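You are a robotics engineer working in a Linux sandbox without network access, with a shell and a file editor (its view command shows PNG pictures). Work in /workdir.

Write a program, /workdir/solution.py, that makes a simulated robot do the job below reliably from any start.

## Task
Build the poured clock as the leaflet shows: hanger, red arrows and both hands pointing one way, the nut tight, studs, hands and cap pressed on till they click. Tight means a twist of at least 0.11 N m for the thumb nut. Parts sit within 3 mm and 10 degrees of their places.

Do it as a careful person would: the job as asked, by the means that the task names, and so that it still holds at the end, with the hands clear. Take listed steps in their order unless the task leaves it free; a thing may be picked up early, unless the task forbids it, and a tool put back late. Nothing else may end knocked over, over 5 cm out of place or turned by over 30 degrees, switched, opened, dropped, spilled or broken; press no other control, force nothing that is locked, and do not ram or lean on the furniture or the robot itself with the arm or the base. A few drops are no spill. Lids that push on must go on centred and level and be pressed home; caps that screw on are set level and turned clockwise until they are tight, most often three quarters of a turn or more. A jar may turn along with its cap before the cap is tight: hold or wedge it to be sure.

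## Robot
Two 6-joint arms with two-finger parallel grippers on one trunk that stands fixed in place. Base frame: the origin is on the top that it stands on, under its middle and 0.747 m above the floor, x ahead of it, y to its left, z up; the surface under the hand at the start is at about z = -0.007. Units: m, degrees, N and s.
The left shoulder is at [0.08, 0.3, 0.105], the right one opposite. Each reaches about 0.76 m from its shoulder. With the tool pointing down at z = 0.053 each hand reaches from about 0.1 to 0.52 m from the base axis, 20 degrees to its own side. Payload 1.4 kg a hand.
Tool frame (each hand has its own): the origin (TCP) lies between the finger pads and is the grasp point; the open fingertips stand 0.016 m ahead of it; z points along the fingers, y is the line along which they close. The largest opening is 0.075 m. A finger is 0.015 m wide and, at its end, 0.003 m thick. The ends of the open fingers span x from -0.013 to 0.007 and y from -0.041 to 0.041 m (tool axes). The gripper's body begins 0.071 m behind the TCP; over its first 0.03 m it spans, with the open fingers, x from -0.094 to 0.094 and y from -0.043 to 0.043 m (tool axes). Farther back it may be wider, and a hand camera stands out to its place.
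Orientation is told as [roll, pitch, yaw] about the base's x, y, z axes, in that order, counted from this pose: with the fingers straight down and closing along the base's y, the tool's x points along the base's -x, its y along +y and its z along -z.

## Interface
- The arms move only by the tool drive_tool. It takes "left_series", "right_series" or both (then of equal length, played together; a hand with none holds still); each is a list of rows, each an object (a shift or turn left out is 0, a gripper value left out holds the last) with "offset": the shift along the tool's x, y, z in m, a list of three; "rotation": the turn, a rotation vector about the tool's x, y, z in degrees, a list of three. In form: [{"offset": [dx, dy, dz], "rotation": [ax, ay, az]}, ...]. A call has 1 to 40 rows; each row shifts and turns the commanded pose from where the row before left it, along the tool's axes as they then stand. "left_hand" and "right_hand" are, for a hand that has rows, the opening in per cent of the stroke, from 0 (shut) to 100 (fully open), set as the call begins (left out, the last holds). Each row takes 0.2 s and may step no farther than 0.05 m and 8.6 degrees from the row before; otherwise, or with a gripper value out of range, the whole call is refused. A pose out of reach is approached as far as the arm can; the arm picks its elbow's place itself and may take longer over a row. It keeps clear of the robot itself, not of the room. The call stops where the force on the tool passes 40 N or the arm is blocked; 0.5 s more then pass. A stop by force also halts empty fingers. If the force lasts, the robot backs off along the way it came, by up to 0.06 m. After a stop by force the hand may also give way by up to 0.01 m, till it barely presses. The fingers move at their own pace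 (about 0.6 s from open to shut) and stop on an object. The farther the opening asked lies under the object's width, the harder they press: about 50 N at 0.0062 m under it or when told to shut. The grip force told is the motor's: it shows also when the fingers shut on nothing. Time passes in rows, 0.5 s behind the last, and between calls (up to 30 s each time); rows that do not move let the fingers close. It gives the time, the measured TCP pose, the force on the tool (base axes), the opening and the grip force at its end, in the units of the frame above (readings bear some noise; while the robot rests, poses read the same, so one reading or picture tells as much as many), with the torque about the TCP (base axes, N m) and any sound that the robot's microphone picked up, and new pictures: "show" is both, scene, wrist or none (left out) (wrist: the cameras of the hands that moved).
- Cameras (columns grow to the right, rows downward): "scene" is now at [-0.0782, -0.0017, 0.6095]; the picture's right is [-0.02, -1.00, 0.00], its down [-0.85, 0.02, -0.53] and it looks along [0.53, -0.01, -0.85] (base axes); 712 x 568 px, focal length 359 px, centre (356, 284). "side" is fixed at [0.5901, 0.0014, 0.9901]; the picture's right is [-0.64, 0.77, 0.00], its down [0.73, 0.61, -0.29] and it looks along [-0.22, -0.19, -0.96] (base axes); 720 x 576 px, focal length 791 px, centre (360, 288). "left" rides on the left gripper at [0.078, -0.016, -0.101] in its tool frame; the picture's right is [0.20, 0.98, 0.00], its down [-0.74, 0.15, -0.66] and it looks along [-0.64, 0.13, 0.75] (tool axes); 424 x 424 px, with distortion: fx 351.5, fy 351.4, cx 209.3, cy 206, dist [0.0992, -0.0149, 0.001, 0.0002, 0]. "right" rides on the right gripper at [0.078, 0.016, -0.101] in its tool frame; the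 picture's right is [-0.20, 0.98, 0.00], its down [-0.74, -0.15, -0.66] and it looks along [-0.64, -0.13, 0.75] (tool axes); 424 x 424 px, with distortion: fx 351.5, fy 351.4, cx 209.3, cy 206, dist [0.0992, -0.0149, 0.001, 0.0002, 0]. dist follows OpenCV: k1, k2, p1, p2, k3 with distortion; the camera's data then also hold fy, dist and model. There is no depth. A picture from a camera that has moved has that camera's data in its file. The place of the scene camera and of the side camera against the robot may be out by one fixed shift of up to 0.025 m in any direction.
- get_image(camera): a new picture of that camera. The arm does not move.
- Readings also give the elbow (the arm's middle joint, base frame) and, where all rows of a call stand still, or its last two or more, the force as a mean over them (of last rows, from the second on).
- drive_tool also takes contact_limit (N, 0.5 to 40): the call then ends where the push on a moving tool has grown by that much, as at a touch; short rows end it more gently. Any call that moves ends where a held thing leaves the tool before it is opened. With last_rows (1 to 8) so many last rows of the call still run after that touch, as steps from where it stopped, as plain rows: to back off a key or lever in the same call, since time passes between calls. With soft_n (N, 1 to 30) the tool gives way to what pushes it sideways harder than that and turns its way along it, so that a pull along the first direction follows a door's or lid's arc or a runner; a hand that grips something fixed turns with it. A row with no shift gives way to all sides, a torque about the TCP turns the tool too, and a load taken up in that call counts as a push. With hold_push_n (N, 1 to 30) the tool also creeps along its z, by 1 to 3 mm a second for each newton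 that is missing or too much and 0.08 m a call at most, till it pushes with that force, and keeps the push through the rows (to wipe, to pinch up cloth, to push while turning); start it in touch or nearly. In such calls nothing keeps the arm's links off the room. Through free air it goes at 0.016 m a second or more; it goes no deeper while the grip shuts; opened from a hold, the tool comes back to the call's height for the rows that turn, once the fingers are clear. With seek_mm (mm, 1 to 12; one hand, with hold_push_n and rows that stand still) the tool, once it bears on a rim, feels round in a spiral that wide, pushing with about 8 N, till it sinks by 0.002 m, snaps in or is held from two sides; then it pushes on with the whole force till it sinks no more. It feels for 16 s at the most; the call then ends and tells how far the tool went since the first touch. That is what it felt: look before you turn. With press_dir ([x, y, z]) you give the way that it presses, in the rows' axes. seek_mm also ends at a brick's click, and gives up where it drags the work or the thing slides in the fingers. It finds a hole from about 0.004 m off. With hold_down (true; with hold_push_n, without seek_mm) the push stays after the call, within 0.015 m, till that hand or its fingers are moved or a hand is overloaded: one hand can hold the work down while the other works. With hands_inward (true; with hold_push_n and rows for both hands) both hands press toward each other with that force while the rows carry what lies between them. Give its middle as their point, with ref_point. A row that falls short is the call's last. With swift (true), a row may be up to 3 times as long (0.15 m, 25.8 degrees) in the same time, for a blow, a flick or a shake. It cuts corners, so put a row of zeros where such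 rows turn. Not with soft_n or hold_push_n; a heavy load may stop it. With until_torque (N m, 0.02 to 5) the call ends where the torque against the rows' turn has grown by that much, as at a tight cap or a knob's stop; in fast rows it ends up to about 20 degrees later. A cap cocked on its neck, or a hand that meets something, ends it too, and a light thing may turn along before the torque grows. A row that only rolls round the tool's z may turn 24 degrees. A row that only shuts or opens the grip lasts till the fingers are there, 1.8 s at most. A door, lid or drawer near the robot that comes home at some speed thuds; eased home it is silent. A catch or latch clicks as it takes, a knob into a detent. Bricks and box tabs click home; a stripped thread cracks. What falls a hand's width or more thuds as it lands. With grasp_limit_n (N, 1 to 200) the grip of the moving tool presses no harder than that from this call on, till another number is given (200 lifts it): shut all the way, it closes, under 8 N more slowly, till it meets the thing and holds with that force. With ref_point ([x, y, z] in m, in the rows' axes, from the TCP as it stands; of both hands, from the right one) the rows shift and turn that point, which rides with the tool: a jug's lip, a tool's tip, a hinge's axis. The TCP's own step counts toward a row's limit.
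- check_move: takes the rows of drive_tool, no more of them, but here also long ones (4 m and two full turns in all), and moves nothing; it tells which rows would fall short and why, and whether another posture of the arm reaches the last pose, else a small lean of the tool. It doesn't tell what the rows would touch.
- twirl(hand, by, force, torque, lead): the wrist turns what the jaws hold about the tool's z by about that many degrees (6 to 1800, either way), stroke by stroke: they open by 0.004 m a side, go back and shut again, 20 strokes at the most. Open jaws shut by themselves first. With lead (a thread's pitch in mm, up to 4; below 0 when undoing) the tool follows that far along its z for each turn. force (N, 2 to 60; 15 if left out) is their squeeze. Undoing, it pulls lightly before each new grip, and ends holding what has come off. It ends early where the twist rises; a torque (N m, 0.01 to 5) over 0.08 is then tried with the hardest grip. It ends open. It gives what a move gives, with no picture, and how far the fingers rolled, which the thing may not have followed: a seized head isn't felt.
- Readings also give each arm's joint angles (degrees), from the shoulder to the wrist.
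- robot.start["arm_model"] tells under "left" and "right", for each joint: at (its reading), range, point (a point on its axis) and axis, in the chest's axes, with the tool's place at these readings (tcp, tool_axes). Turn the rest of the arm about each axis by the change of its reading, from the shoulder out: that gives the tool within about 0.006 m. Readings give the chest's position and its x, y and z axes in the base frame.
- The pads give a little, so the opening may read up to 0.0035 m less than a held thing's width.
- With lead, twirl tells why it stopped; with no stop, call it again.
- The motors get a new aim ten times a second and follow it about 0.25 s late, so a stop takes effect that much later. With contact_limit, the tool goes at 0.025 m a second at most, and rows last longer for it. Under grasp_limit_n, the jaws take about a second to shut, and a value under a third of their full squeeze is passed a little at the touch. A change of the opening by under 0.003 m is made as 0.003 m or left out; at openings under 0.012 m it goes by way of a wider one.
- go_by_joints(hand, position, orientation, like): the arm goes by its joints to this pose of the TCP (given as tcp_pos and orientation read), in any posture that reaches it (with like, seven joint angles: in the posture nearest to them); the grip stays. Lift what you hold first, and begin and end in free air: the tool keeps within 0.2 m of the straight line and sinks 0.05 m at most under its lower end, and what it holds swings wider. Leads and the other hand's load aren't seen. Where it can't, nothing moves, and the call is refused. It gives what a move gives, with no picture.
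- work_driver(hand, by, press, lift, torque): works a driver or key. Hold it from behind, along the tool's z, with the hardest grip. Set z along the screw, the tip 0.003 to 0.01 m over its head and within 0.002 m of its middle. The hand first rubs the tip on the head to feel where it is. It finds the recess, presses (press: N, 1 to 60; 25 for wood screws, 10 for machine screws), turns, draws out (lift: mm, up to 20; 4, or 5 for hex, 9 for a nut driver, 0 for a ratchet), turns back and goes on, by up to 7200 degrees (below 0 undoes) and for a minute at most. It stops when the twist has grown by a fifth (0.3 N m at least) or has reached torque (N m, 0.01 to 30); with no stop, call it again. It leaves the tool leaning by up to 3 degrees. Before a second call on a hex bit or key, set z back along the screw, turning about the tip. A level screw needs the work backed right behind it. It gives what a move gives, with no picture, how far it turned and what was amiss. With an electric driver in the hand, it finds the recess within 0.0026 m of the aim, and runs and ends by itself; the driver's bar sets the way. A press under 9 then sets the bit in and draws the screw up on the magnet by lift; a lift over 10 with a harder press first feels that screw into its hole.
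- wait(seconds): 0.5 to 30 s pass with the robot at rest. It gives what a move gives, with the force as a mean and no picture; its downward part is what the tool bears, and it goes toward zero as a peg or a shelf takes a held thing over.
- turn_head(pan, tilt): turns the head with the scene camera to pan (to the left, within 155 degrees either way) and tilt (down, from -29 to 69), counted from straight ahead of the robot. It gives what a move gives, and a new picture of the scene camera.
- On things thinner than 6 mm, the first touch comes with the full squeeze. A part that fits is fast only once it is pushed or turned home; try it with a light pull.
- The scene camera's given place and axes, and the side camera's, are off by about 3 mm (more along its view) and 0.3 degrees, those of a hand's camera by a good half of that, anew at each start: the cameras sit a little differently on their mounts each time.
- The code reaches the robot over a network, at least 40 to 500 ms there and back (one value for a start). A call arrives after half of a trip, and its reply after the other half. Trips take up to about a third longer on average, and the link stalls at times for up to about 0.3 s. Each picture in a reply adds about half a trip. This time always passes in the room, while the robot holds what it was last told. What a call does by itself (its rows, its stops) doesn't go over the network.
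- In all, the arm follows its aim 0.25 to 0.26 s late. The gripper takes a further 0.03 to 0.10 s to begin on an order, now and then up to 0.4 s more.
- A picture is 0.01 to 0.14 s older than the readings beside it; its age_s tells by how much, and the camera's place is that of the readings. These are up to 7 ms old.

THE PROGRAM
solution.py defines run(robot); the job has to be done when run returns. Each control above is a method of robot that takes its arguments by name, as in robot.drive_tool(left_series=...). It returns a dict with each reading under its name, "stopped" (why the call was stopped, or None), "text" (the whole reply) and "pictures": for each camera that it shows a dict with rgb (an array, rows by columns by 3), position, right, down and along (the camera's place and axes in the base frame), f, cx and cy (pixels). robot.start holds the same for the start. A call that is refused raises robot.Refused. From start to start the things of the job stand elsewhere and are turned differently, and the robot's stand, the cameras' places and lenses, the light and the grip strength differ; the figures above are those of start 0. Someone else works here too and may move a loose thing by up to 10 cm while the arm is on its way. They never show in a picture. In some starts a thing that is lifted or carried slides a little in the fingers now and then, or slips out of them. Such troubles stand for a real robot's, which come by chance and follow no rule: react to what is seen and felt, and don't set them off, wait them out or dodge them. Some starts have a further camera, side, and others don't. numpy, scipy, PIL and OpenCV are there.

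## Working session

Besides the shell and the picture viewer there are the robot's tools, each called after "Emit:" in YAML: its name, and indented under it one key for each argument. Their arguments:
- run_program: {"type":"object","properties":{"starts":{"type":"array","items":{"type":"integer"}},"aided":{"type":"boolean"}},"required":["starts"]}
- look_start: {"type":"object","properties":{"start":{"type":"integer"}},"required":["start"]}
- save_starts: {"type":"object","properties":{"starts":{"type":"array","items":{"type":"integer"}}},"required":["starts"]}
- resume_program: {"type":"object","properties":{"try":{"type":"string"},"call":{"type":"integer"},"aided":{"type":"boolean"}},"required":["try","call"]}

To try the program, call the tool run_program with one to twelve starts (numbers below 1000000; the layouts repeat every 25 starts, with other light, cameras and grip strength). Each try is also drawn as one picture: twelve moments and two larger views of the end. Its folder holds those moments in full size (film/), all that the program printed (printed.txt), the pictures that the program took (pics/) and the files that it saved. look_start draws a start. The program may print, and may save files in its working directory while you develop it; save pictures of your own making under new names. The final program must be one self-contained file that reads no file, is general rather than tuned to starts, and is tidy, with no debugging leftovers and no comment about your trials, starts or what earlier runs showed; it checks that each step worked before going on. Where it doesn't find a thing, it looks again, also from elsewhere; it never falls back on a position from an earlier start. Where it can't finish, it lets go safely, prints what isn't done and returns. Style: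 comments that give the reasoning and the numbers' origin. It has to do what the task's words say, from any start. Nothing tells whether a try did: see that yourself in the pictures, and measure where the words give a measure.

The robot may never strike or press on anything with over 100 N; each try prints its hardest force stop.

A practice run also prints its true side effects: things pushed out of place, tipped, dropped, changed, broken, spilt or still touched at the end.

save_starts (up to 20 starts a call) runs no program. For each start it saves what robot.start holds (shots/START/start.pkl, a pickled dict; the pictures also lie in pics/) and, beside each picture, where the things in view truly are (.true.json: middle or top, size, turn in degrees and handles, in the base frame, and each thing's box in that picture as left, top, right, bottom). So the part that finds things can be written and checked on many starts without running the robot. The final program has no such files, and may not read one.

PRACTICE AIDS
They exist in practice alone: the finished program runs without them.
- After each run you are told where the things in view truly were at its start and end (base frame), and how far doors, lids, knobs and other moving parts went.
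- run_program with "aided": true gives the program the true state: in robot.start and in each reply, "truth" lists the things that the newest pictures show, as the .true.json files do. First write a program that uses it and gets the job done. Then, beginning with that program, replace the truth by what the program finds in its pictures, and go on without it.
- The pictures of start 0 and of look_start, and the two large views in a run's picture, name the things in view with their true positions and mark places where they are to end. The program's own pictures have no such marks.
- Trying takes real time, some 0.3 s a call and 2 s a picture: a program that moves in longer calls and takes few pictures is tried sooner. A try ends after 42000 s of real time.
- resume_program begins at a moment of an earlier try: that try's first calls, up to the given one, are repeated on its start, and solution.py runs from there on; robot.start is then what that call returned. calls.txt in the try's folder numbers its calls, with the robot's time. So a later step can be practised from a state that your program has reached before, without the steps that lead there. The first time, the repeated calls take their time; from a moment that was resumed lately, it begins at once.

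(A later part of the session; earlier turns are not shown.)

Emit:
run_program:
  starts: [265,266,268,269,270,271,272,273,274,275,276,259]
  aided: true

```text
start 265: the program ran to its end; ended at 1226 s after 684 calls; force stops 0; side effects: none; picture: runs/107_start265/film.png
truly, at the start (base frame, m): clock holder middle [0.455, -0.176, 0.016], turned -131.0 degrees; clock movement middle [0.313, -0.241, 0.028], turned -136.0 degrees; steel hanger middle [0.608, -0.267, 0.018], turned -38.0 degrees; rubber washer middle [0.522, -0.377, 0.019], turned -128.0 degrees; poured dial middle [0.26, 0.018, 0.037], turned -64.0 degrees; steel washer middle [0.562, -0.408, 0.018], turned -128.0 degrees; thumb nut middle [0.601, -0.438, 0.021], turned -128.0 degrees; hour stud middle [0.752, -0.44, 0.006], turned -51.0 degrees; hour stud middle [0.625, -0.486, 0.014], turned 173.0 degrees; hour stud middle [0.738, -0.355, 0.006], turned -109.0 degrees; hour stud middle [0.667, -0.493, 0.006], turned -32.0 degrees; hour hand middle [0.67, -0.293, 0.021], turned 142.0 degrees; minute hand middle [0.701, -0.335, 0.021], turned 142.0 degrees; red cap middle [0.187, -0.229, 0.005], turned -34.0 degrees; parts board middle [0.622, -0.347, 0.012], turned -38.0 degrees; wooden puck middle [0.26, 0.018, 0.017], turned -104.0 degrees
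truly, at the end (base frame, m): clock holder middle [0.455, -0.176, 0.016], turned -131.0 degrees; clock movement middle [0.445, -0.168, 0.04], turned -131.0 degrees; steel hanger middle [0.463, -0.183, 0.029], turned -131.0 degrees; rubber washer middle [0.445, -0.168, 0.031], turned -103.0 degrees; poured dial middle [0.444, -0.168, 0.035], turned -131.0 degrees; steel washer middle [0.445, -0.168, 0.038], turned -98.0 degrees; thumb nut middle [0.445, -0.168, 0.043], turned -101.0 degrees; hour stud middle [0.405, -0.213, 0.04], turned -26.0 degrees; hour stud middle [0.4, -0.128, 0.04], turned -138.0 degrees; hour stud middle [0.489, -0.208, 0.04], turned -5.0 degrees; hour hand middle [0.457, -0.179, 0.053], turned -131.0 degrees; minute hand middle [0.468, -0.188, 0.06], turned -130.0 degrees; red cap middle [0.445, -0.168, 0.069], turned -134.0 degrees
The clock is built.

start 266: the program ran to its end; ended at 646 s after 422 calls; force stops 0; side effects: none; picture: runs/107_start266/film.png
truly, at the start (base frame, m): clock holder middle [0.374, -0.182, 0.016], turned -39.0 degrees; clock movement middle [0.309, -0.321, 0.028], turned 53.0 degrees; steel hanger middle [0.645, -0.267, 0.018], turned -37.0 degrees; rubber washer middle [0.561, -0.378, 0.019], turned -127.0 degrees; poured dial middle [0.191, -0.06, 0.037], turned -95.0 degrees; steel washer middle [0.601, -0.408, 0.018], turned -127.0 degrees; thumb nut middle [0.641, -0.438, 0.021], turned -127.0 degrees; hour stud middle [0.371, -0.382, 0.006], turned -66.0 degrees; hour stud middle [0.248, -0.371, 0.006], turned -19.0 degrees; hour stud middle [0.405, -0.368, 0.006], turned -105.0 degrees; hour hand middle [0.708, -0.292, 0.02], turned 143.0 degrees; minute hand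 middle [0.739, -0.333, 0.02], turned 143.0 degrees; red cap middle [0.418, -0.331, 0.005], turned -157.0 degrees; parts board middle [0.661, -0.346, 0.012], turned -37.0 degrees; leaflet middle [0.545, 0.028, 0.132], turned -44.0 degrees
truly, at the end (base frame, m): clock holder middle [0.374, -0.182, 0.016], turned -39.0 degrees; clock movement middle [0.365, -0.192, 0.04], turned -39.0 degrees; steel hanger middle [0.379, -0.173, 0.029], turned -36.0 degrees; rubber washer middle [0.365, -0.192, 0.031], turned -88.0 degrees; poured dial middle [0.188, -0.063, 0.037], turned -89.0 degrees; steel washer middle [0.601, -0.408, 0.018], turned -127.0 degrees; thumb nut middle [0.641, -0.438, 0.021], turned -127.0 degrees; hour stud middle [0.563, -0.173, 0.006], turned 151.0 degrees; hour stud middle [0.371, -0.382, 0.006], turned -66.0 degrees; hour stud middle [0.248, -0.371, 0.006], turned -19.0 degrees; hour stud middle [0.405, -0.368, 0.006], turned -105.0 degrees; hour hand middle [0.708, -0.292, 0.02], turned 143.0 degrees; minute hand middle [0.739, -0.333, 0.02], turned 143.0 degrees; red cap middle [0.418, -0.331, 0.005], turned -157.0 degrees
the fingers have only the very top of the hanger
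the left arm stopped: stopped in row 4 (left hand): the held thing left the tool; the commanded pose is now the measured one
the dial has left the fingers
the puck is nowhere to be seen
the puck is nowhere to be seen
the puck is nowhere to be seen
Stopping: the dial could not be put in its place.
Not done: dial, steel washer, thumb nut, stud, stud, stud, stud, hour hand, minute hand, cap

start 268: the program ran to its end; ended at 1213 s after 715 calls; force stops 0; side effects: none; picture: runs/107_start268/film.png
truly, at the start (base frame, m): clock holder middle [0.444, 0.102, 0.011], turned 10.0 degrees; clock movement middle [0.164, 0.283, 0.023], turned -80.0 degrees; steel hanger middle [0.451, -0.132, 0.013], turned -106.0 degrees; rubber washer middle [0.318, -0.093, 0.014], turned 164.0 degrees; poured dial middle [0.391, 0.348, 0.032], turned -146.0 degrees; steel washer middle [0.304, -0.141, 0.014], turned 164.0 degrees; thumb nut middle [0.29, -0.189, 0.017], turned 164.0 degrees; hour stud middle [0.188, 0.141, 0.002], turned 160.0 degrees; hour stud middle [0.174, 0.021, 0.002], turned 164.0 degrees; hour stud middle [0.335, 0.043, 0.002], turned 47.0 degrees; hour stud middle [0.281, 0.045, 0.002], turned 83.0 degrees; hour hand middle [0.45, -0.199, 0.016], turned 74.0 degrees; minute hand middle [0.423, -0.243, 0.016], turned 74.0 degrees; red cap middle [0.313, 0.091, 0.001], turned -152.0 degrees; wooden puck middle [0.391, 0.348, 0.012], turned 174.0 degrees; parts board middle [0.383, -0.174, 0.007], turned -106.0 degrees
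truly, at the end (base frame, m): clock holder middle [0.444, 0.102, 0.011], turned 10.0 degrees; clock movement middle [0.446, 0.09, 0.035], turned 10.0 degrees; steel hanger middle [0.442, 0.113, 0.024], turned 8.0 degrees; rubber washer middle [0.446, 0.089, 0.026], turned -177.0 degrees; poured dial middle [0.446, 0.09, 0.03], turned 7.0 degrees; steel washer middle [0.446, 0.09, 0.034], turned -178.0 degrees; thumb nut middle [0.446, 0.09, 0.038], turned -175.0 degrees; hour stud middle [0.453, 0.031, 0.035], turned 166.0 degrees; hour stud middle [0.386, 0.083, 0.035], turned -160.0 degrees; hour stud middle [0.439, 0.15, 0.035], turned 63.0 degrees; hour stud middle [0.505, 0.097, 0.035], turned 109.0 degrees; hour hand middle [0.443, 0.106, 0.049], turned 12.0 degrees; minute hand middle [0.441, 0.12, 0.055], turned 9.0 degrees; red cap middle [0.446, 0.09, 0.065], turned 108.0 degrees; wooden puck middle [0.391, 0.349, 0.012], turned 174.0 degrees; parts board middle [0.383, -0.174, 0.007], turned -106.0 degrees
The clock is built.

start 269: the program ran to its end; ended at 1063 s after 763 calls; force stops 0; side effects: none; picture: runs/107_start269/film.png
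truly, at the start (base frame, m): clock holder middle [0.317, 0.087, 0.015], turned 91.0 degrees; clock movement middle [0.119, 0.063, 0.027], turned 37.0 degrees; steel hanger middle [0.365, -0.125, 0.018], turned -80.0 degrees; rubber washer middle [0.228, -0.148, 0.018], turned -170.0 degrees; poured dial middle [0.28, 0.299, 0.036], turned -110.0 degrees; steel washer middle [0.236, -0.197, 0.018], turned -170.0 degrees; thumb nut middle [0.245, -0.246, 0.021], turned -170.0 degrees; hour stud middle [0.318, -0.171, 0.014], turned 156.0 degrees; hour stud middle [0.165, -0.02, 0.006], turned 99.0 degrees; hour stud middle [0.173, -0.119, 0.006], turned 9.0 degrees; hour stud middle [0.48, -0.233, 0.006], turned -128.0 degrees; hour hand middle [0.393, -0.186, 0.02], turned 100.0 degrees; minute hand middle [0.388, -0.237, 0.02], turned 100.0 degrees; red cap middle [0.119, 0.356, 0.005], turned 112.0 degrees; wooden puck middle [0.28, 0.299, 0.016], turned -150.0 degrees; parts board middle [0.322, -0.193, 0.011], turned -80.0 degrees
truly, at the end (base frame, m): clock holder middle [0.317, 0.087, 0.015], turned 91.0 degrees; clock movement middle [0.329, 0.087, 0.039], turned 91.0 degrees; steel hanger middle [0.306, 0.087, 0.028], turned 90.0 degrees; rubber washer middle [0.33, 0.087, 0.031], turned -142.0 degrees; poured dial middle [0.33, 0.086, 0.034], turned 92.0 degrees; steel washer middle [0.329, 0.087, 0.038], turned -140.0 degrees; thumb nut middle [0.329, 0.087, 0.043], turned -130.0 degrees; hour stud middle [0.328, 0.146, 0.039], turned -152.0 degrees; hour stud middle [0.27, 0.085, 0.039], turned 132.0 degrees; hour stud middle [0.331, 0.026, 0.039], turned 73.0 degrees; hour stud middle [0.39, 0.088, 0.039], turned -85.0 degrees; hour hand middle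 [0.313, 0.086, 0.053], turned 91.0 degrees; minute hand middle [0.299, 0.086, 0.06], turned 90.0 degrees; red cap middle [0.329, 0.087, 0.069], turned -168.0 degrees; wooden puck middle [0.28, 0.298, 0.016], turned -150.0 degrees; parts board middle [0.322, -0.193, 0.011], turned -80.0 degrees
the stud is not seen where it should be
The clock is built.

start 270: the program ran to its end; ended at 1863 s after 1035 calls; force stops 0; side effects: none; picture: runs/107_start270/film.png
truly, at the start (base frame, m): clock holder middle [0.445, 0.048, 0.007], turned -85.0 degrees; clock movement middle [0.215, 0.31, 0.019], turned 117.0 degrees; steel hanger middle [0.43, -0.136, 0.009], turned -89.0 degrees; rubber washer middle [0.291, -0.139, 0.01], turned -179.0 degrees; poured dial middle [0.435, 0.314, 0.028], turned -117.0 degrees; steel washer middle [0.292, -0.189, 0.01], turned -179.0 degrees; thumb nut middle [0.292, -0.239, 0.013], turned -179.0 degrees; hour stud middle [0.372, 0.165, -0.002], turned 157.0 degrees; hour stud middle [0.411, -0.319, -0.002], turned -106.0 degrees; hour stud middle [0.493, -0.118, -0.002], turned 91.0 degrees; hour hand middle [0.449, -0.201, 0.012], turned 91.0 degrees; minute hand middle [0.435, -0.251, 0.012], turned 91.0 degrees; red cap middle [0.272, 0.162, -0.003], turned 64.0 degrees; wooden puck middle [0.435, 0.314, 0.008], turned -157.0 degrees; parts board middle [0.377, -0.197, 0.003], turned -89.0 degrees; leaflet middle [0.673, 0.159, 0.123], turned -88.0 degrees
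truly, at the end (base frame, m): clock holder middle [0.445, 0.048, 0.007], turned -85.0 degrees; clock movement middle [0.432, 0.047, 0.031], turned -85.0 degrees; steel hanger middle [0.456, 0.05, 0.02], turned -84.0 degrees; rubber washer middle [0.431, 0.048, 0.022], turned -157.0 degrees; poured dial middle [0.432, 0.048, 0.026], turned -89.0 degrees; steel washer middle [0.432, 0.048, 0.03], turned -165.0 degrees; thumb nut middle [0.432, 0.047, 0.034], turned -163.0 degrees; hour stud middle [0.492, 0.049, 0.031], turned -122.0 degrees; hour stud middle [0.431, 0.108, 0.031], turned 148.0 degrees; hour stud middle [0.433, -0.012, 0.031], turned -74.0 degrees; hour stud middle [0.372, 0.047, 0.031], turned 113.0 degrees; hour hand middle [0.448, 0.048, 0.045], turned -86.0 degrees; minute hand middle [0.462, 0.049, 0.051], turned -86.0 degrees; red cap middle [0.432, 0.047, 0.061], turned 172.0 degrees; wooden puck middle [0.435, 0.314, 0.008], turned -157.0 degrees; parts board middle [0.377, -0.197, 0.003], turned -89.0 degrees
the left arm stopped: stopped in row 3 (left hand): the held thing left the tool; the commanded pose is now the measured one
the fingers did not close on the stud
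the cap does not go into its place
the cap does not go into its place
The clock is built.

start 271: the program ran to its end; ended at 978 s after 659 calls; force stops 0; side effects: none; picture: runs/107_start271/film.png
truly, at the start (base frame, m): clock holder middle [0.257, 0.145, 0.008], turned 117.0 degrees; clock movement middle [0.182, -0.139, 0.02], turned 59.0 degrees; steel hanger middle [0.42, -0.109, 0.011], turned -90.0 degrees; rubber washer middle [0.281, -0.11, 0.011], turned -180.0 degrees; poured dial middle [0.361, 0.333, 0.029], turned -172.0 degrees; steel washer middle [0.281, -0.16, 0.011], turned -180.0 degrees; thumb nut middle [0.281, -0.21, 0.014], turned -180.0 degrees; hour stud middle [0.236, -0.202, -0.001], turned 93.0 degrees; hour stud middle [0.498, -0.173, -0.001], turned -31.0 degrees; hour stud middle [0.373, -0.27, -0.001], turned 60.0 degrees; hour hand middle [0.438, -0.174, 0.013], turned 90.0 degrees; minute hand middle [0.424, -0.224, 0.013], turned 90.0 degrees; red cap middle [0.298, 0.007, -0.002], turned 162.0 degrees; wooden puck middle [0.361, 0.333, 0.009], turned 148.0 degrees; parts board middle [0.366, -0.17, 0.004], turned -90.0 degrees; leaflet middle [0.629, 0.007, 0.125], turned -89.0 degrees
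truly, at the end (base frame, m): clock holder middle [0.257, 0.145, 0.008], turned 117.0 degrees; clock movement middle [0.268, 0.151, 0.032], turned 117.0 degrees; steel hanger middle [0.246, 0.142, 0.021], turned 114.0 degrees; rubber washer middle [0.268, 0.152, 0.024], turned -151.0 degrees; poured dial middle [0.268, 0.152, 0.027], turned 116.0 degrees; steel washer middle [0.268, 0.152, 0.031], turned -137.0 degrees; thumb nut middle [0.268, 0.151, 0.036], turned -148.0 degrees; hour stud middle [0.294, 0.098, 0.032], turned 130.0 degrees; hour stud middle [0.214, 0.125, 0.032], turned 26.0 degrees; hour stud middle [0.241, 0.206, 0.032], turned -144.0 degrees; hour stud middle [0.322, 0.178, 0.032], turned -45.0 degrees; hour hand middle [0.254, 0.144, 0.046], turned 116.0 degrees; minute hand middle [0.241, 0.138, 0.053], turned 115.0 degrees; red cap middle [0.268, 0.151, 0.062], turned -161.0 degrees; wooden puck middle [0.36, 0.333, 0.009], turned 148.0 degrees; parts board middle [0.366, -0.17, 0.004], turned -90.0 degrees
The clock is built.

start 272: the program ran to its end; ended at 1277 s after 649 calls; force stops 0; side effects: none; picture: runs/107_start272/film.png
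truly, at the start (base frame, m): clock holder middle [0.453, 0.063, 0.007], turned -98.0 degrees; clock movement middle [0.304, 0.154, 0.019], turned -13.0 degrees; steel hanger middle [0.334, -0.103, 0.01], turned -73.0 degrees; rubber washer middle [0.201, -0.144, 0.01], turned -163.0 degrees; poured dial middle [0.403, 0.314, 0.028], turned -116.0 degrees; steel washer middle [0.215, -0.192, 0.01], turned -163.0 degrees; thumb nut middle [0.23, -0.24, 0.013], turned -163.0 degrees; hour stud middle [0.294, 0.045, -0.002], turned -45.0 degrees; hour stud middle [0.333, -0.269, -0.002], turned 4.0 degrees; hour stud middle [0.353, -0.343, -0.002], turned 129.0 degrees; hour stud middle [0.224, -0.079, -0.002], turned -60.0 degrees; hour hand middle [0.37, -0.16, 0.012], turned 107.0 degrees; minute hand middle [0.371, -0.212, 0.012], turned 107.0 degrees; red cap middle [0.385, 0.239, -0.003], turned 173.0 degrees; parts board middle [0.3, -0.176, 0.003], turned -73.0 degrees; leaflet middle [0.658, -0.005, 0.124], turned -96.0 degrees
truly, at the end (base frame, m): clock holder middle [0.453, 0.063, 0.007], turned -98.0 degrees; clock movement middle [0.44, 0.065, 0.031], turned -98.0 degrees; steel hanger middle [0.464, 0.061, 0.02], turned -100.0 degrees; rubber washer middle [0.44, 0.066, 0.023], turned -134.0 degrees; poured dial middle [0.44, 0.065, 0.026], turned -98.0 degrees; steel washer middle [0.44, 0.065, 0.03], turned -133.0 degrees; thumb nut middle [0.44, 0.065, 0.035], turned 171.0 degrees; hour stud middle [0.38, 0.073, 0.031], turned -32.0 degrees; hour stud middle [0.499, 0.056, 0.031], turned 86.0 degrees; hour stud middle [0.431, 0.005, 0.031], turned 171.0 degrees; hour stud middle [0.448, 0.124, 0.031], turned -2.0 degrees; hour hand middle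 [0.457, 0.063, 0.045], turned -98.0 degrees; minute hand middle [0.47, 0.061, 0.052], turned -98.0 degrees; red cap middle [0.44, 0.065, 0.061], turned 156.0 degrees; wooden puck middle [0.403, 0.314, 0.008], turned -156.0 degrees; parts board middle [0.299, -0.176, 0.003], turned -73.0 degrees
The clock is built.

start 273: the program ran to its end; ended at 1037 s after 757 calls; force stops 0; side effects: none; picture: runs/107_start273/film.png
truly, at the start (base frame, m): clock holder middle [0.204, 0.092, 0.007], turned 126.0 degrees; clock movement middle [0.215, -0.202, 0.019], turned -38.0 degrees; steel hanger middle [0.391, -0.296, 0.009], turned -92.0 degrees; rubber washer middle [0.252, -0.292, 0.01], turned 178.0 degrees; poured dial middle [0.408, 0.194, 0.028], turned -153.0 degrees; steel washer middle [0.251, -0.342, 0.01], turned 178.0 degrees; thumb nut middle [0.249, -0.392, 0.013], turned 178.0 degrees; hour stud middle [0.168, -0.283, -0.002], turned 148.0 degrees; hour stud middle [0.462, -0.376, -0.002], turned 91.0 degrees; hour stud middle [0.345, -0.486, -0.002], turned 125.0 degrees; hour hand middle [0.407, -0.362, 0.012], turned 88.0 degrees; minute hand middle [0.391, -0.411, 0.012], turned 88.0 degrees; red cap middle [0.302, -0.209, -0.003], turned 98.0 degrees; wooden puck middle [0.408, 0.194, 0.008], turned 167.0 degrees; parts board middle [0.335, -0.354, 0.003], turned -92.0 degrees; leaflet middle [0.627, -0.086, 0.123], turned -92.0 degrees
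truly, at the end (base frame, m): clock holder middle [0.204, 0.092, 0.007], turned 126.0 degrees; clock movement middle [0.214, 0.099, 0.031], turned 126.0 degrees; steel hanger middle [0.195, 0.085, 0.02], turned 124.0 degrees; rubber washer middle [0.214, 0.099, 0.022], turned -106.0 degrees; poured dial middle [0.214, 0.099, 0.026], turned 126.0 degrees; steel washer middle [0.214, 0.098, 0.03], turned -92.0 degrees; thumb nut middle [0.214, 0.099, 0.034], turned -134.0 degrees; hour stud middle [0.165, 0.063, 0.031], turned 175.0 degrees; hour stud middle [0.178, 0.147, 0.031], turned 177.0 degrees; hour stud middle [0.262, 0.134, 0.031], turned -79.0 degrees; hour hand middle [0.201, 0.089, 0.045], turned 126.0 degrees; minute hand middle [0.19, 0.081, 0.051], turned 125.0 degrees; red cap middle [0.214, 0.099, 0.061], turned 44.0 degrees; parts board middle [0.335, -0.355, 0.003], turned -92.0 degrees; wooden puck middle [0.409, 0.193, 0.008], turned 167.0 degrees
The clock is built.

start 274: the program ran to its end; ended at 1016 s after 649 calls; force stops 0; side effects: none; picture: runs/107_start274/film.png
truly, at the start (base frame, m): clock holder middle [0.33, 0.068, 0.01], turned -89.0 degrees; clock movement middle [0.178, 0.04, 0.022], turned -99.0 degrees; steel hanger middle [0.302, -0.122, 0.013], turned -97.0 degrees; rubber washer middle [0.164, -0.105, 0.013], turned 173.0 degrees; poured dial middle [0.354, 0.282, 0.031], turned -139.0 degrees; steel washer middle [0.158, -0.155, 0.013], turned 173.0 degrees; thumb nut middle [0.152, -0.205, 0.016], turned 173.0 degrees; hour stud middle [0.463, 0.079, 0.001], turned -76.0 degrees; hour stud middle [0.474, -0.12, 0.001], turned -106.0 degrees; hour stud middle [0.445, -0.015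, 0.001], turned -25.0 degrees; hour stud middle [0.089, 0.036, 0.001], turned -79.0 degrees; hour hand middle [0.312, -0.188, 0.015], turned 83.0 degrees; minute hand middle [0.292, -0.236, 0.015], turned 83.0 degrees; red cap middle [0.209, 0.26, 0.0], turned -178.0 degrees; wooden puck middle [0.354, 0.282, 0.011], turned -179.0 degrees; parts board middle [0.241, -0.175, 0.006], turned -97.0 degrees
truly, at the end (base frame, m): clock holder middle [0.33, 0.068, 0.01], turned -89.0 degrees; clock movement middle [0.318, 0.067, 0.034], turned -89.0 degrees; steel hanger middle [0.342, 0.066, 0.023], turned -91.0 degrees; rubber washer middle [0.318, 0.066, 0.026], turned -158.0 degrees; poured dial middle [0.318, 0.067, 0.029], turned -90.0 degrees; steel washer middle [0.318, 0.067, 0.033], turned -161.0 degrees; thumb nut middle [0.318, 0.067, 0.038], turned -84.0 degrees; hour stud middle [0.258, 0.067, 0.034], turned -65.0 degrees; hour stud middle [0.378, 0.066, 0.034], turned -75.0 degrees; hour stud middle [0.318, 0.007, 0.034], turned -13.0 degrees; hour stud middle [0.319, 0.127, 0.034], turned -29.0 degrees; hour hand middle [0.334, 0.067, 0.048], turned -89.0 degrees; minute hand middle [0.348, 0.067, 0.055], turned -89.0 degrees; red cap middle [0.318, 0.067, 0.064], turned 124.0 degrees; wooden puck middle [0.354, 0.281, 0.011], turned -179.0 degrees; parts board middle [0.241, -0.175, 0.006], turned -97.0 degrees
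The clock is built.

start 275: the program ran to its end; ended at 950 s after 628 calls; force stops 0; side effects: none; picture: runs/107_start275/film.png
truly, at the start (base frame, m): clock holder middle [0.371, 0.011, 0.012], turned -53.0 degrees; clock movement middle [0.315, -0.196, 0.024], turned -53.0 degrees; steel hanger middle [0.57, -0.124, 0.014], turned -48.0 degrees; rubber washer middle [0.467, -0.217, 0.015], turned -138.0 degrees; poured dial middle [0.213, -0.055, 0.033], turned -116.0 degrees; steel washer middle [0.5, -0.254, 0.014], turned -138.0 degrees; thumb nut middle [0.534, -0.291, 0.017], turned -138.0 degrees; hour stud middle [0.638, -0.319, 0.002], turned 139.0 degrees; hour stud middle [0.446, -0.341, 0.002], turned 168.0 degrees; hour stud middle [0.555, -0.325, 0.01], turned 13.0 degrees; hour stud middle [0.401, -0.176, 0.002], turned 38.0 degrees; hour hand middle [0.627, -0.16, 0.016], turned 132.0 degrees; minute hand middle [0.65, -0.207, 0.016], turned 132.0 degrees; red cap middle [0.269, -0.144, 0.001], turned -133.0 degrees; parts board middle [0.57, -0.205, 0.008], turned -48.0 degrees; leaflet middle [0.591, 0.107, 0.128], turned -43.0 degrees
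truly, at the end (base frame, m): clock holder middle [0.371, 0.011, 0.012], turned -53.0 degrees; clock movement middle [0.36, 0.003, 0.036], turned -53.0 degrees; steel hanger middle [0.38, 0.018, 0.025], turned -54.0 degrees; rubber washer middle [0.36, 0.003, 0.027], turned -102.0 degrees; poured dial middle [0.36, 0.003, 0.031], turned -52.0 degrees; steel washer middle [0.36, 0.003, 0.034], turned -96.0 degrees; thumb nut middle [0.36, 0.003, 0.039], turned -102.0 degrees; hour stud middle [0.408, 0.04, 0.036], turned -173.0 degrees; hour stud middle [0.323, 0.051, 0.036], turned -126.0 degrees; hour stud middle [0.397, -0.044, 0.036], turned 51.0 degrees; hour stud middle [0.313, -0.033, 0.036], turned 66.0 degrees; hour hand middle [0.373, 0.013, 0.049], turned -53.0 degrees; minute hand middle [0.384, 0.022, 0.056], turned -53.0 degrees; red cap middle [0.36, 0.003, 0.065], turned 123.0 degrees; wooden puck middle [0.213, -0.054, 0.013], turned -156.0 degrees
The clock is built.

start 276: the program ran to its end; ended at 1151 s after 790 calls; force stops 0; side effects: none; picture: runs/107_start276/film.png
truly, at the start (base frame, m): clock holder middle [0.33, 0.126, 0.014], turned -28.0 degrees; clock movement middle [0.136, 0.09, 0.027], turned 42.0 degrees; steel hanger middle [0.27, -0.088, 0.017], turned -80.0 degrees; rubber washer middle [0.133, -0.111, 0.018], turned -170.0 degrees; poured dial middle [0.252, 0.389, 0.036], turned -116.0 degrees; steel washer middle [0.142, -0.161, 0.017], turned -170.0 degrees; thumb nut middle [0.15, -0.21, 0.02], turned -170.0 degrees; hour stud middle [0.448, -0.043, 0.005], turned 27.0 degrees; hour stud middle [0.345, -0.11, 0.004], turned -81.0 degrees; hour stud middle [0.153, 0.012, 0.005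], turned -6.0 degrees; hour stud middle [0.233, -0.287, 0.005], turned -136.0 degrees; hour hand middle [0.299, -0.149, 0.019], turned 100.0 degrees; minute hand middle [0.293, -0.201, 0.019], turned 100.0 degrees; red cap middle [0.135, 0.195, 0.004], turned 170.0 degrees; wooden puck middle [0.252, 0.389, 0.016], turned -156.0 degrees; leaflet middle [0.568, 0.141, 0.131], turned -84.0 degrees
truly, at the end (base frame, m): clock holder middle [0.33, 0.126, 0.014], turned -28.0 degrees; clock movement middle [0.324, 0.115, 0.039], turned -28.0 degrees; steel hanger middle [0.335, 0.136, 0.028], turned -27.0 degrees; rubber washer middle [0.324, 0.115, 0.03], turned -119.0 degrees; poured dial middle [0.325, 0.114, 0.034], turned -28.0 degrees; steel washer middle [0.325, 0.114, 0.037], turned -90.0 degrees; thumb nut middle [0.324, 0.115, 0.042], turned -17.0 degrees; hour stud middle [0.297, 0.061, 0.038], turned 69.0 degrees; hour stud middle [0.378, 0.086, 0.038], turned -45.0 degrees; hour stud middle [0.353, 0.167, 0.038], turned 47.0 degrees; hour stud middle [0.272, 0.142, 0.038], turned -43.0 degrees; hour hand middle [0.332, 0.129, 0.052], turned -27.0 degrees; minute hand middle [0.339, 0.141, 0.059], turned -29.0 degrees; red cap middle [0.324, 0.115, 0.068], turned 163.0 degrees; wooden puck middle [0.252, 0.389, 0.016], turned -156.0 degrees; parts board middle [0.227, -0.156, 0.011], turned -80.0 degrees
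The clock is built.

start 259: the program ran to its end; ended at 994 s after 465 calls; force stops 0; side effects: none; picture: runs/107_start259/film.png
truly, at the start (base frame, m): clock holder middle [0.396, 0.152, 0.012], turned -81.0 degrees; clock movement middle [0.357, -0.009, 0.024], turned 31.0 degrees; steel hanger middle [0.589, 0.178, 0.014], turned 5.0 degrees; rubber washer middle [0.6, 0.039, 0.015], turned -85.0 degrees; poured dial middle [0.178, 0.102, 0.033], turned -10.0 degrees; steel washer middle [0.65, 0.044, 0.014], turned -85.0 degrees; thumb nut middle [0.7, 0.048, 0.017], turned -85.0 degrees; hour stud middle [0.767, 0.088, 0.002], turned 66.0 degrees; hour stud middle [0.78, 0.02, 0.002], turned -53.0 degrees; hour stud middle [0.546, 0.159, 0.002], turned -168.0 degrees; hour stud middle [0.739, -0.033, 0.002], turned 143.0 degrees; hour hand middle [0.652, 0.201, 0.017], turned -175.0 degrees; minute hand middle [0.703, 0.191, 0.017], turned -175.0 degrees; red cap middle [0.602, -0.04, 0.001], turned -101.0 degrees; leaflet middle [0.418, 0.397, 0.128], turned 9.0 degrees; wooden puck middle [0.178, 0.102, 0.013], turned -50.0 degrees
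truly, at the end (base frame, m): clock holder middle [0.396, 0.152, 0.012], turned -81.0 degrees; clock movement middle [0.384, 0.151, 0.036], turned -81.0 degrees; steel hanger middle [0.407, 0.155, 0.025], turned -81.0 degrees; rubber washer middle [0.384, 0.151, 0.027], turned -86.0 degrees; poured dial middle [0.384, 0.151, 0.031], turned -83.0 degrees; steel washer middle [0.383, 0.151, 0.034], turned -93.0 degrees; thumb nut middle [0.384, 0.151, 0.039], turned -98.0 degrees; hour stud middle [0.767, 0.088, 0.002], turned 66.0 degrees; hour stud middle [0.78, 0.02, 0.002], turned -53.0 degrees; hour stud middle [0.546, 0.159, 0.002], turned -168.0 degrees; hour stud middle [0.739, -0.033, 0.002], turned 143.0 degrees; hour hand middle [0.652, 0.214, 0.017], turned -177.0 degrees; minute hand middle [0.703, 0.203, 0.017], turned -177.0 degrees; red cap middle [0.602, -0.04, 0.001], turned -101.0 degrees; leaflet middle [0.418, 0.397, 0.128], turned 9.0 degrees; wooden puck middle [0.178, 0.101, 0.013], turned -50.0 degrees
no hand can take the stud
no hand can take the stud
no hand can take the stud
no hand can take the stud
Stopping: the stud could not be put in its place.
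Not done: stud, stud, stud, stud, hour hand, minute hand, cap
```

```bash
cd /workdir/runs; for s in 265 268 269 271 272 273 274 275 276; do rm -rf 107_start$s/{ov,ck,pics}; done; rm -rf 107_*/pics; grep -B16 -A10 "^TROUBLE the left arm stopped" 107_start266/log.txt | cut -c1-190; echo; grep -B12 -A3 "^TROUBLE the left arm stopped\|^TROUBLE the fingers did" 107_start270/log.txt | cut -c1-190;  grep -n "^plan\|^== \|TROUBLE" 107_start270/log.txt | tail -22
```

```text
  c157 r 3r at [ 352.7 -191.7   51.1] lag [ 0.5  0.3 -0.1] F [ 0. -0. -0.] op 36.9 {'right_hand': 49.333333333333336}  
  c158 r 13r at [ 351.8 -193.5  123. ] lag [0.8 1.3 1.9] F [ 1.  1. -1.] op 36.9   
   p73:  hold(267 0.88 1.0 m0.9) boar(230 0.91 0.8 m0.5) move(114 0.79 0.8 m1.9) move(112 0.76 0.8 m1.5) hang!(104 0.36 -0.2 m3.3) hang(111 0.88 -0.2 m2.2)* rubb(74 0.85 0.3 m1.1) rubb(74 0.
   TRUE rubber washer [ 365. -192.   31.] z [29. 32.] yaw -88.0 tilt 0 | est [ 353.2 -191.8   31.7] yaw -8.4 tilt 0.4
== put rubber washer call 159 real 258s cpu 33s
  c161 r 9r at [ 259.1 -301.7  379.7] lag [-1.9  1.5  2. ] F [-1.  3. -4.] op 36.9   
plan dial left lean 90 way 35 tip 6 cost 5.5 pick 1.8 1 stations
  c164 l 16r at [205.1  33.3  59.1] lag [-4.6 -1.3  0.5] F [1. 0. 1.] op 32.1 {'left_hand': 42.666666666666664}  
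   p74:  dial(209 0.98 0.9 m2.3) hold(131 0.91 0.8 m1.1) puck(17 0.82 0.5 m0.9) move(25 0.80 0.8 m1.1) stud(17 0.94 0.8 m0.9)
  c166 l 2r at [200.5  25.1  56.2] lag [-2.5 -1.6 -0.1] F [0. 0. 0.] op 32.1   
   p75:  dial(209 0.97 0.9 m1.1) hold(129 0.84 0.9 m0.8) puck(17 0.88 0.5 m0.5) stud(19 0.84 0.7 m1.1)
   miss [-0.02 -1.14  1.77]
  c168 l 4r at [192.9   1.   44.8] lag [-1.2 -0.8 -2.4] F [ 0. -0.  1.] op 32.1   
   p76:  dial(204 0.98 0.8 m1.5) hold(82 0.93 0.8 m1.0) stud(20 0.90 0.7 m0.7)
   miss [ 1.41 -0.   -0.95]
  c170 l 4r at [190.1  -6.5  73.9] lag [ 1.3 -1.8  3. ] F [ 0.  0. -2.] op 14.1 {'left_hand': 18.666666666666668} stopped in row 4 (left hand): the held thing left the tool; the commanded po
TROUBLE the left arm stopped: stopped in row 4 (left hand): the held thing left the tool; the commanded pose is now the measured one
== trouble call 170 real 268s cpu 34s
  c171 l 3r at [190.5  -6.3  73.6] lag [-0.4 -0.3  0.3] F [ 0. -0. -0.] op 26.0 {'left_hand': 34.8}  
  c173 l 8r at [198.8  31.2  71.8] lag [ 2.  -0.3  2.3] F [-1. -1. -1.] op 26.0   
  c176 l 11r at [199.1  30.4 132.9] lag [0.9 1.1 2. ] F [ 0. -0. -1.] op 26.0   
  c178 l 13r at [256.7 299.7 375.4] lag [-0.4  1.   0.4] F [ 1. -2. -1.] op 26.0   
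  c180 r 10r at [ 305.7 -194.3  147.9] lag [-0.1  1.2  1.9] F [-0. -0.  1.] op 74.9 {'right_hand': 100.0}  
   p77:  hold(419 0.91 1.0 m0.8) move(101 0.82 0.9 m0.3) hang(95 0.87 -0.2 m1.2) boar(56 0.98 0.8 m1.0) rubb!(48 0.75 0.2 m0.2) rubb!(48 0.75 0.2 m0.2) cap(27 1.00 1.0 m1.1)
  c183 r 8r at [166.4 -79.7 101.1] lag [-2.   1.3 -1.7] F [ 1.  0. -0.] op 74.9 {'right_hand': 100.0}  
   p78:  dial(297 0.95 0.9 m1.7) hold(51 0.86 0.8 m0.7)
  c186 r 5r at [155.  -98.7  89.2] lag [-0.4  1.5  1.1] F [-0. -0.  0.] op 74.9 {'right_hand': 100.0}  

  c521 l 3r at [150.8   7.2  21.7] lag [-1.1 -0.1 -1.9] F [ 0. -0.  0.] op 23.0 {'left_hand': 30.666666666666668}  
   p182:  boar(144 0.98 0.3 m0.4) hold(88 0.78 0.9 m1.2) hold(87 0.71 0.9 m0.7) dial(58 0.88 0.2 m1.1) dial(59 0.86 0.2 m1.0) stud(39 0.97 1.0 m0.8) minu!(30 0.90 -0.1 m0.5) stud(18 1.00 0.7
  c523 l 2r at [150.2   7.7  10.7] lag [-0.6 -0.9 -0.9] F [0. 0. 1.] op 23.0   
   p183:  boar(130 0.95 0.2 m0.6) hold(97 0.72 0.7 m1.7) hold(92 0.73 0.5 m1.2) dial(57 0.98 0.2 m1.0) stud(37 0.89 0.9 m0.6) minu!(30 0.80 -0.1 m0.7) minu!(33 0.82 -0.1 m0.9) stud(20 0.90 0
   miss [ 0.17 -1.55  1.03]
  c525 l 2r at [150.3   8.   10.1] lag [-0.6 -2.   0.6] F [1. 1. 1.] op 23.0   
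   p184:  boar(130 0.95 0.2 m0.4) hold(94 0.69 0.7 m0.8) hold(95 0.68 0.7 m0.6) dial(56 0.96 0.2 m0.9) stud(36 0.89 1.0 m0.7) minu!(29 0.72 -0.1 m0.4) stud(23 0.78 0.9 m0.6)
   miss [ 0.22 -1.87  1.85]
  c527 l 2r at [151.3   7.5  11. ] lag [-1.4 -2.6  2.6] F [-0. -1. -1.] op 23.0   
   p185:  boar(133 0.97 0.2 m1.2) hold(94 0.76 0.7 m2.4) hold(95 0.78 0.6 m0.9) dial(55 0.98 0.2 m1.3) stud(37 0.92 1.0 m1.5) minu!(32 0.84 -0.1 m0.3) stud(20 0.95 0.9 m0.2)
   miss [ 0.06 -0.94  1.1 ]
  c529 l 3r at [149.9   5.   13.5] lag [-0.2 -0.7 -0.4] F [-0.  1. -0.] op 0.0 {'grasp_limit_n': 200, 'left_hand': 0.0} stopped in row 3 (left hand): the held thing left the tool; the comman
TROUBLE the left arm stopped: stopped in row 3 (left hand): the held thing left the tool; the commanded pose is now the measured one
== trouble call 529 real 1211s cpu 70s
  c530 l 3r at [149.8   5.1  13.5] lag [ 0.1 -0.1  0. ] F [-1.  0. -0.] op 11.9 {'left_hand': 16.0}  
  c533 l 11r at [150.3   5.   75.7] lag [-0.1 -0.5  1.4] F [-0.  2. -2.] op 11.9   
--
  c584 l 10r at [358.2 422.5  33.1] lag [ 1.  -0.4 -1.3] F [-1.  0. -1.] op 74.9 {'left_hand': 100.0}  
   p202:  puck(59 0.75 0.9 m1.3) puck(59 0.78 0.9 m0.7) stud!(39 0.26 0.7 m0.7) stud!(45 0.49 0.7 m0.4) stud!(47 0.64 0.7 m2.6) stud!(49 0.57 0.6 m3.2) stud!(49 0.43 0.7 m1.7) stud!(47 0.40 
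   TRUE stud [362. 425.  -3.] z [-12.   6.] yaw 127.0 tilt 92 | est [348.6 430.5  -0.1] yaw -139.7 tilt 90.1
plan stud left lean 45 way 18 tip 0 cost 5.9 pick 1.0 1 stations
  c586 l 19r at [337.7 422.1  41.5] lag [-1.4  0.1 -2.9] F [ 1. -1.  1.] op 29.9 {'left_hand': 41.333333333333336}  
   p203:  stud(42 0.79 0.9 m1.4) stud(43 0.93 1.0 m1.6)*
  c588 l 3r at [334.3 419.3  21.3] lag [-0. -1. -2.] F [-0. -0.  0.] op 22.3 {'left_hand': 30.666666666666668}  
   p204:  stud(36 0.94 1.0 m1.6)
  c590 l 2r at [333.6 418.4  11.6] lag [ 0.3 -1.3 -1.9] F [-0.  0.  0.] op 22.3   
   p205:  stud(36 0.69 1.0 m0.9) stud!(35 0.69 1.0 m1.0)
   miss [ 1.37 -0.22 -0.32]
  c592 l 3r at [334.3 418.9  11.9] lag [ 0.8 -0.5  0.6] F [2. 0. 0.] op 0.0 {'grasp_limit_n': 200, 'left_hand': 0.0}  
TROUBLE the fingers did not close on the stud
== trouble call 592 real 1300s cpu 86s
  c593 l 3r at [334.9 419.1  12.6] lag [ 0.2 -0.7 -0.2] F [-0. -0.  0.] op 11.9 {'left_hand': 16.0}  
  c594 l 11r at [335.5 420.   73.4] lag [-0.1 -0.3  2.9] F [ 0. -1. -2.] op 11.9   
840:== put stud call 628 real 1350s cpu 93s
844:plan stud left lean 60 way 0 tip 0 cost 8.2 pick 1.0 1 stations
857:== held stud call 640 real 1362s cpu 95s
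882:plan stud left lean 24 way 3 tip 0 cost 1.8 pick 1.3 1 stations
902:== put stud call 674 real 1445s cpu 100s
904:plan hour hand right lean 28 way 2 tip 0 cost 5.0 pick 0.4 1 stations
936:== held hour hand call 698 real 1477s cpu 103s
970:== put hour hand call 721 real 1548s cpu 106s
971:plan minute hand right lean 24 way 1 tip 0 cost 5.5 pick 0.4 1 stations
996:== held minute hand call 738 real 1571s cpu 108s
1028:== put minute hand call 759 real 1636s cpu 110s
1031:plan cap left lean 4 way 33 tip 0 cost 1.9 pick 0.3 1 stations
1044:== held cap call 771 real 1648s cpu 111s
1218:TROUBLE the cap does not go into its place
1219:== trouble call 867 real 2000s cpu 125s
1407:TROUBLE the cap does not go into its place
1408:== trouble call 977 real 2416s cpu 143s
1415:plan cap left lean 12 way 2 tip 0 cost 2.5 pick 1.2 19 stations
1435:== put cap call 1001 real 2458s cpu 148s
1436:plan cap left lean 4 way 1 tip 0 cost 1.9 pick 0.3 1 stations
1449:== held cap call 1011 real 2468s cpu 149s
1477:== put cap call 1030 real 2528s cpu 152s
```

```bash
cd /workdir/src; sed -n 18,124p i_planning.py
```

```text
    """The opening with which the fingers go round a part."""
    return HOLDS[name][0] + (27 if name == "dial" else 11)


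def pinch(height, leans):
    """Tool poses that have a point of the z axis 3.5 mm inside the fingers' lowest corner."""
    point = np.zeros(np.shape(leans) + (6,))
    point[..., X], point[..., Z] = np.clip(1.5 + 3 * np.sin(2 * leans), -0.5, 4), FINGER[0, 0] - 3.5
    tools = leaning(0, leans) @ twist(-point)
    tools[..., Z, 3] += height + 2 * np.cos(leans)
    return tools


def off_flats(tools):
    """A clock hand's hub grips like an octagon with a corner toward the blade. Gives how far the
    pads are off its flats, which is about how far their squeeze may turn it."""
    return abs(np.arctan2(tools[..., X, Y], tools[..., Y, Y]) % (np.pi / 4) - np.pi / 8)


def grips(name):
    """Tool poses in a part's axes, and their costs when turned about its axis by TURNS."""
    if name == "dial":
        # It is wider than the stroke, so it is pinched at its rim with the hand on its side.
        # Skewed by over 20 degrees, it has its hole at the very edge of the camera's view.
        skews, sides = grid((-20, 0, 20, 30), (-1, 1)).T
        tools = (shift(-68, 0, 2.5) @ leaning(-skews * sides * DEG, np.pi / 2)
                 @ turn(Z, sides * np.pi / 2))
        return tools, np.outer(((skews - 4) / 25) ** 2 + 7 * (skews > 20), np.ones(len(TURNS)))
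    tools = pinch(HOLDS[name][1], np.r_[-40:40:4, 40:66:2] * DEG)
    ways = np.zeros(len(TURNS))
    if name in KNOBS:
        # One that has fallen over is taken and set down with the hand leaning opposite ways.
        # The fingertips' corners then have to stay within both its side and its end.
        leans = np.outer([-1, 1], np.r_[42:66:3, 70:125:10, 129:151:3, 165]).ravel() * DEG
        over = leaning(0, leans)
        corners = apply(over, np.array([[-4, 0, 16.5], [7, 0, 16.5]]))
        over[:, X, 3] = np.sign(leans) * (5.2 - abs(corners[..., X]).max(1))
        over[:, Z, 3] = np.where(abs(leans) < 95 * DEG,
                                 HOLDS[name][1] - 4.5 - corners[..., Z].min(1),
                                 SHAPES[name].corners[:, Z].max() - 1 - corners[..., Z].max(1))
        return np.r_[tools, over], np.repeat([0, 2], [len(tools), len(over)])[:, None] + ways
    if name == "movement":
        ways[np.arange(len(TURNS)) % 9 > 0] = np.inf
    elif name == "hanger":              # by its edges, beside the hole or clear of the movement
        ways[1:] = np.inf
        places = [shift(y=y) @ TURNS[way] for y in (4, 43) for way in (9, 27)]
        return (np.concatenate([place @ tools for place in places]),
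                np.repeat([0, 0, 1.5, 1.5], len(tools))[:, None] + ways)
    elif name.endswith("hand"):         # on its flats, and with no finger over the blade
        ways = 1.5 * (off_flats(TURNS) > 5 * DEG) + 1.2 * (abs(TURNS[:, X, X]) > 0.6)
    return tools, np.tile(ways, (len(tools), 1))


def rim_tip(angle):
    return shift(-75) @ turn(Y, angle) @ shift(75, 0, RIM_DROP)


def attitudes(name, taking):
    """How a grip may be tipped against a part that lies free, with the costs."""
    if name == "dial":                  # so steep that the gripper's body clears the table
        return [(rim_tip(angle), (2 * angle) ** 4) for angle in DEG * np.arange(13, 36, 3)]
    options, middle = [(np.eye(4), 0)], HOLDS[name][1]
    if taking and middle < 3.5:         # off its pedestal, the fingers can't reach below it
        options.append((shift(z=3.5 - middle), 14 if middle < -0.5 else 6))
    if taking and name in PRESSED + ("thumb nut",):
        # Rolled, the hand reaches farther, but may have to take the part anew.
        options += [(shift(z=middle + (angle / 32) ** 2) @ turn(X, angle * DEG) @ shift(z=-middle),
                     3 + (angle / 12) ** 2 + REGRASP * (abs(angle) > 8))
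                    for angle in ((-8, 8) if name in KNOBS else np.r_[-44:-7:6, 8:45:6])]
    return options


def on_blade(part, tools):
    """Whether an open finger would stand on the blade of a clock hand."""
    if not part.name.endswith("hand"):
        return False
    x, y, z = np.moveaxis(apply(tools, finger_points(gap_for(part.name))[:24]), -1, 0)
    return ((abs(x) < 8) & (y > 6) & (z < 1.8)).any(-1)


def topples(name, lying):
    """A knob that is to lie on its side may be let go of on its edge; it settles by itself.
    From over 20 degrees the cap would tumble on and end on its bevel."""
    most = 12 if name == "cap" else 24
    return [(inv(lying) @ shift(z=6 + abs(angle) / 10) @ turn(Y, angle * DEG) @ shift(z=-6) @ lying,
             abs(angle) / 12) for angle in range(-most, most + 1, 12)]


class Station:
    """A place where a part is taken up or set down, turned by any of TURNS. The part has to
    go straight up or down below the height top, and is let go of under the height end;
    the hand makes for the height aim."""

    def __init__(self, parent, local, tips, top=0.0, end=1.2, aim=-2.0, lying=np.eye(4)):
        self.parent, self.local, self.lying = parent, local, lying
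        self.top, self.end, self.aim = top, end, aim
        self.tips, self.tip_costs = (np.array(each) for each in zip(*tips))
        self.poses = local @ TURNS @ lying
        # The hand's heading for [way of the grip, turn of the part].
        steps = np.arange(len(TURNS))
        self.heading = (steps[:, None] * (lying[Z, Z] > 0.5) + steps) % len(TURNS)
        self.barred = np.zeros(len(TURNS))          # the cost of letting the part lie so
        self.onward = np.zeros(len(TURNS))          # the cost of the rest of its way
        self.is_seat = False


class Planner(Finder):
```

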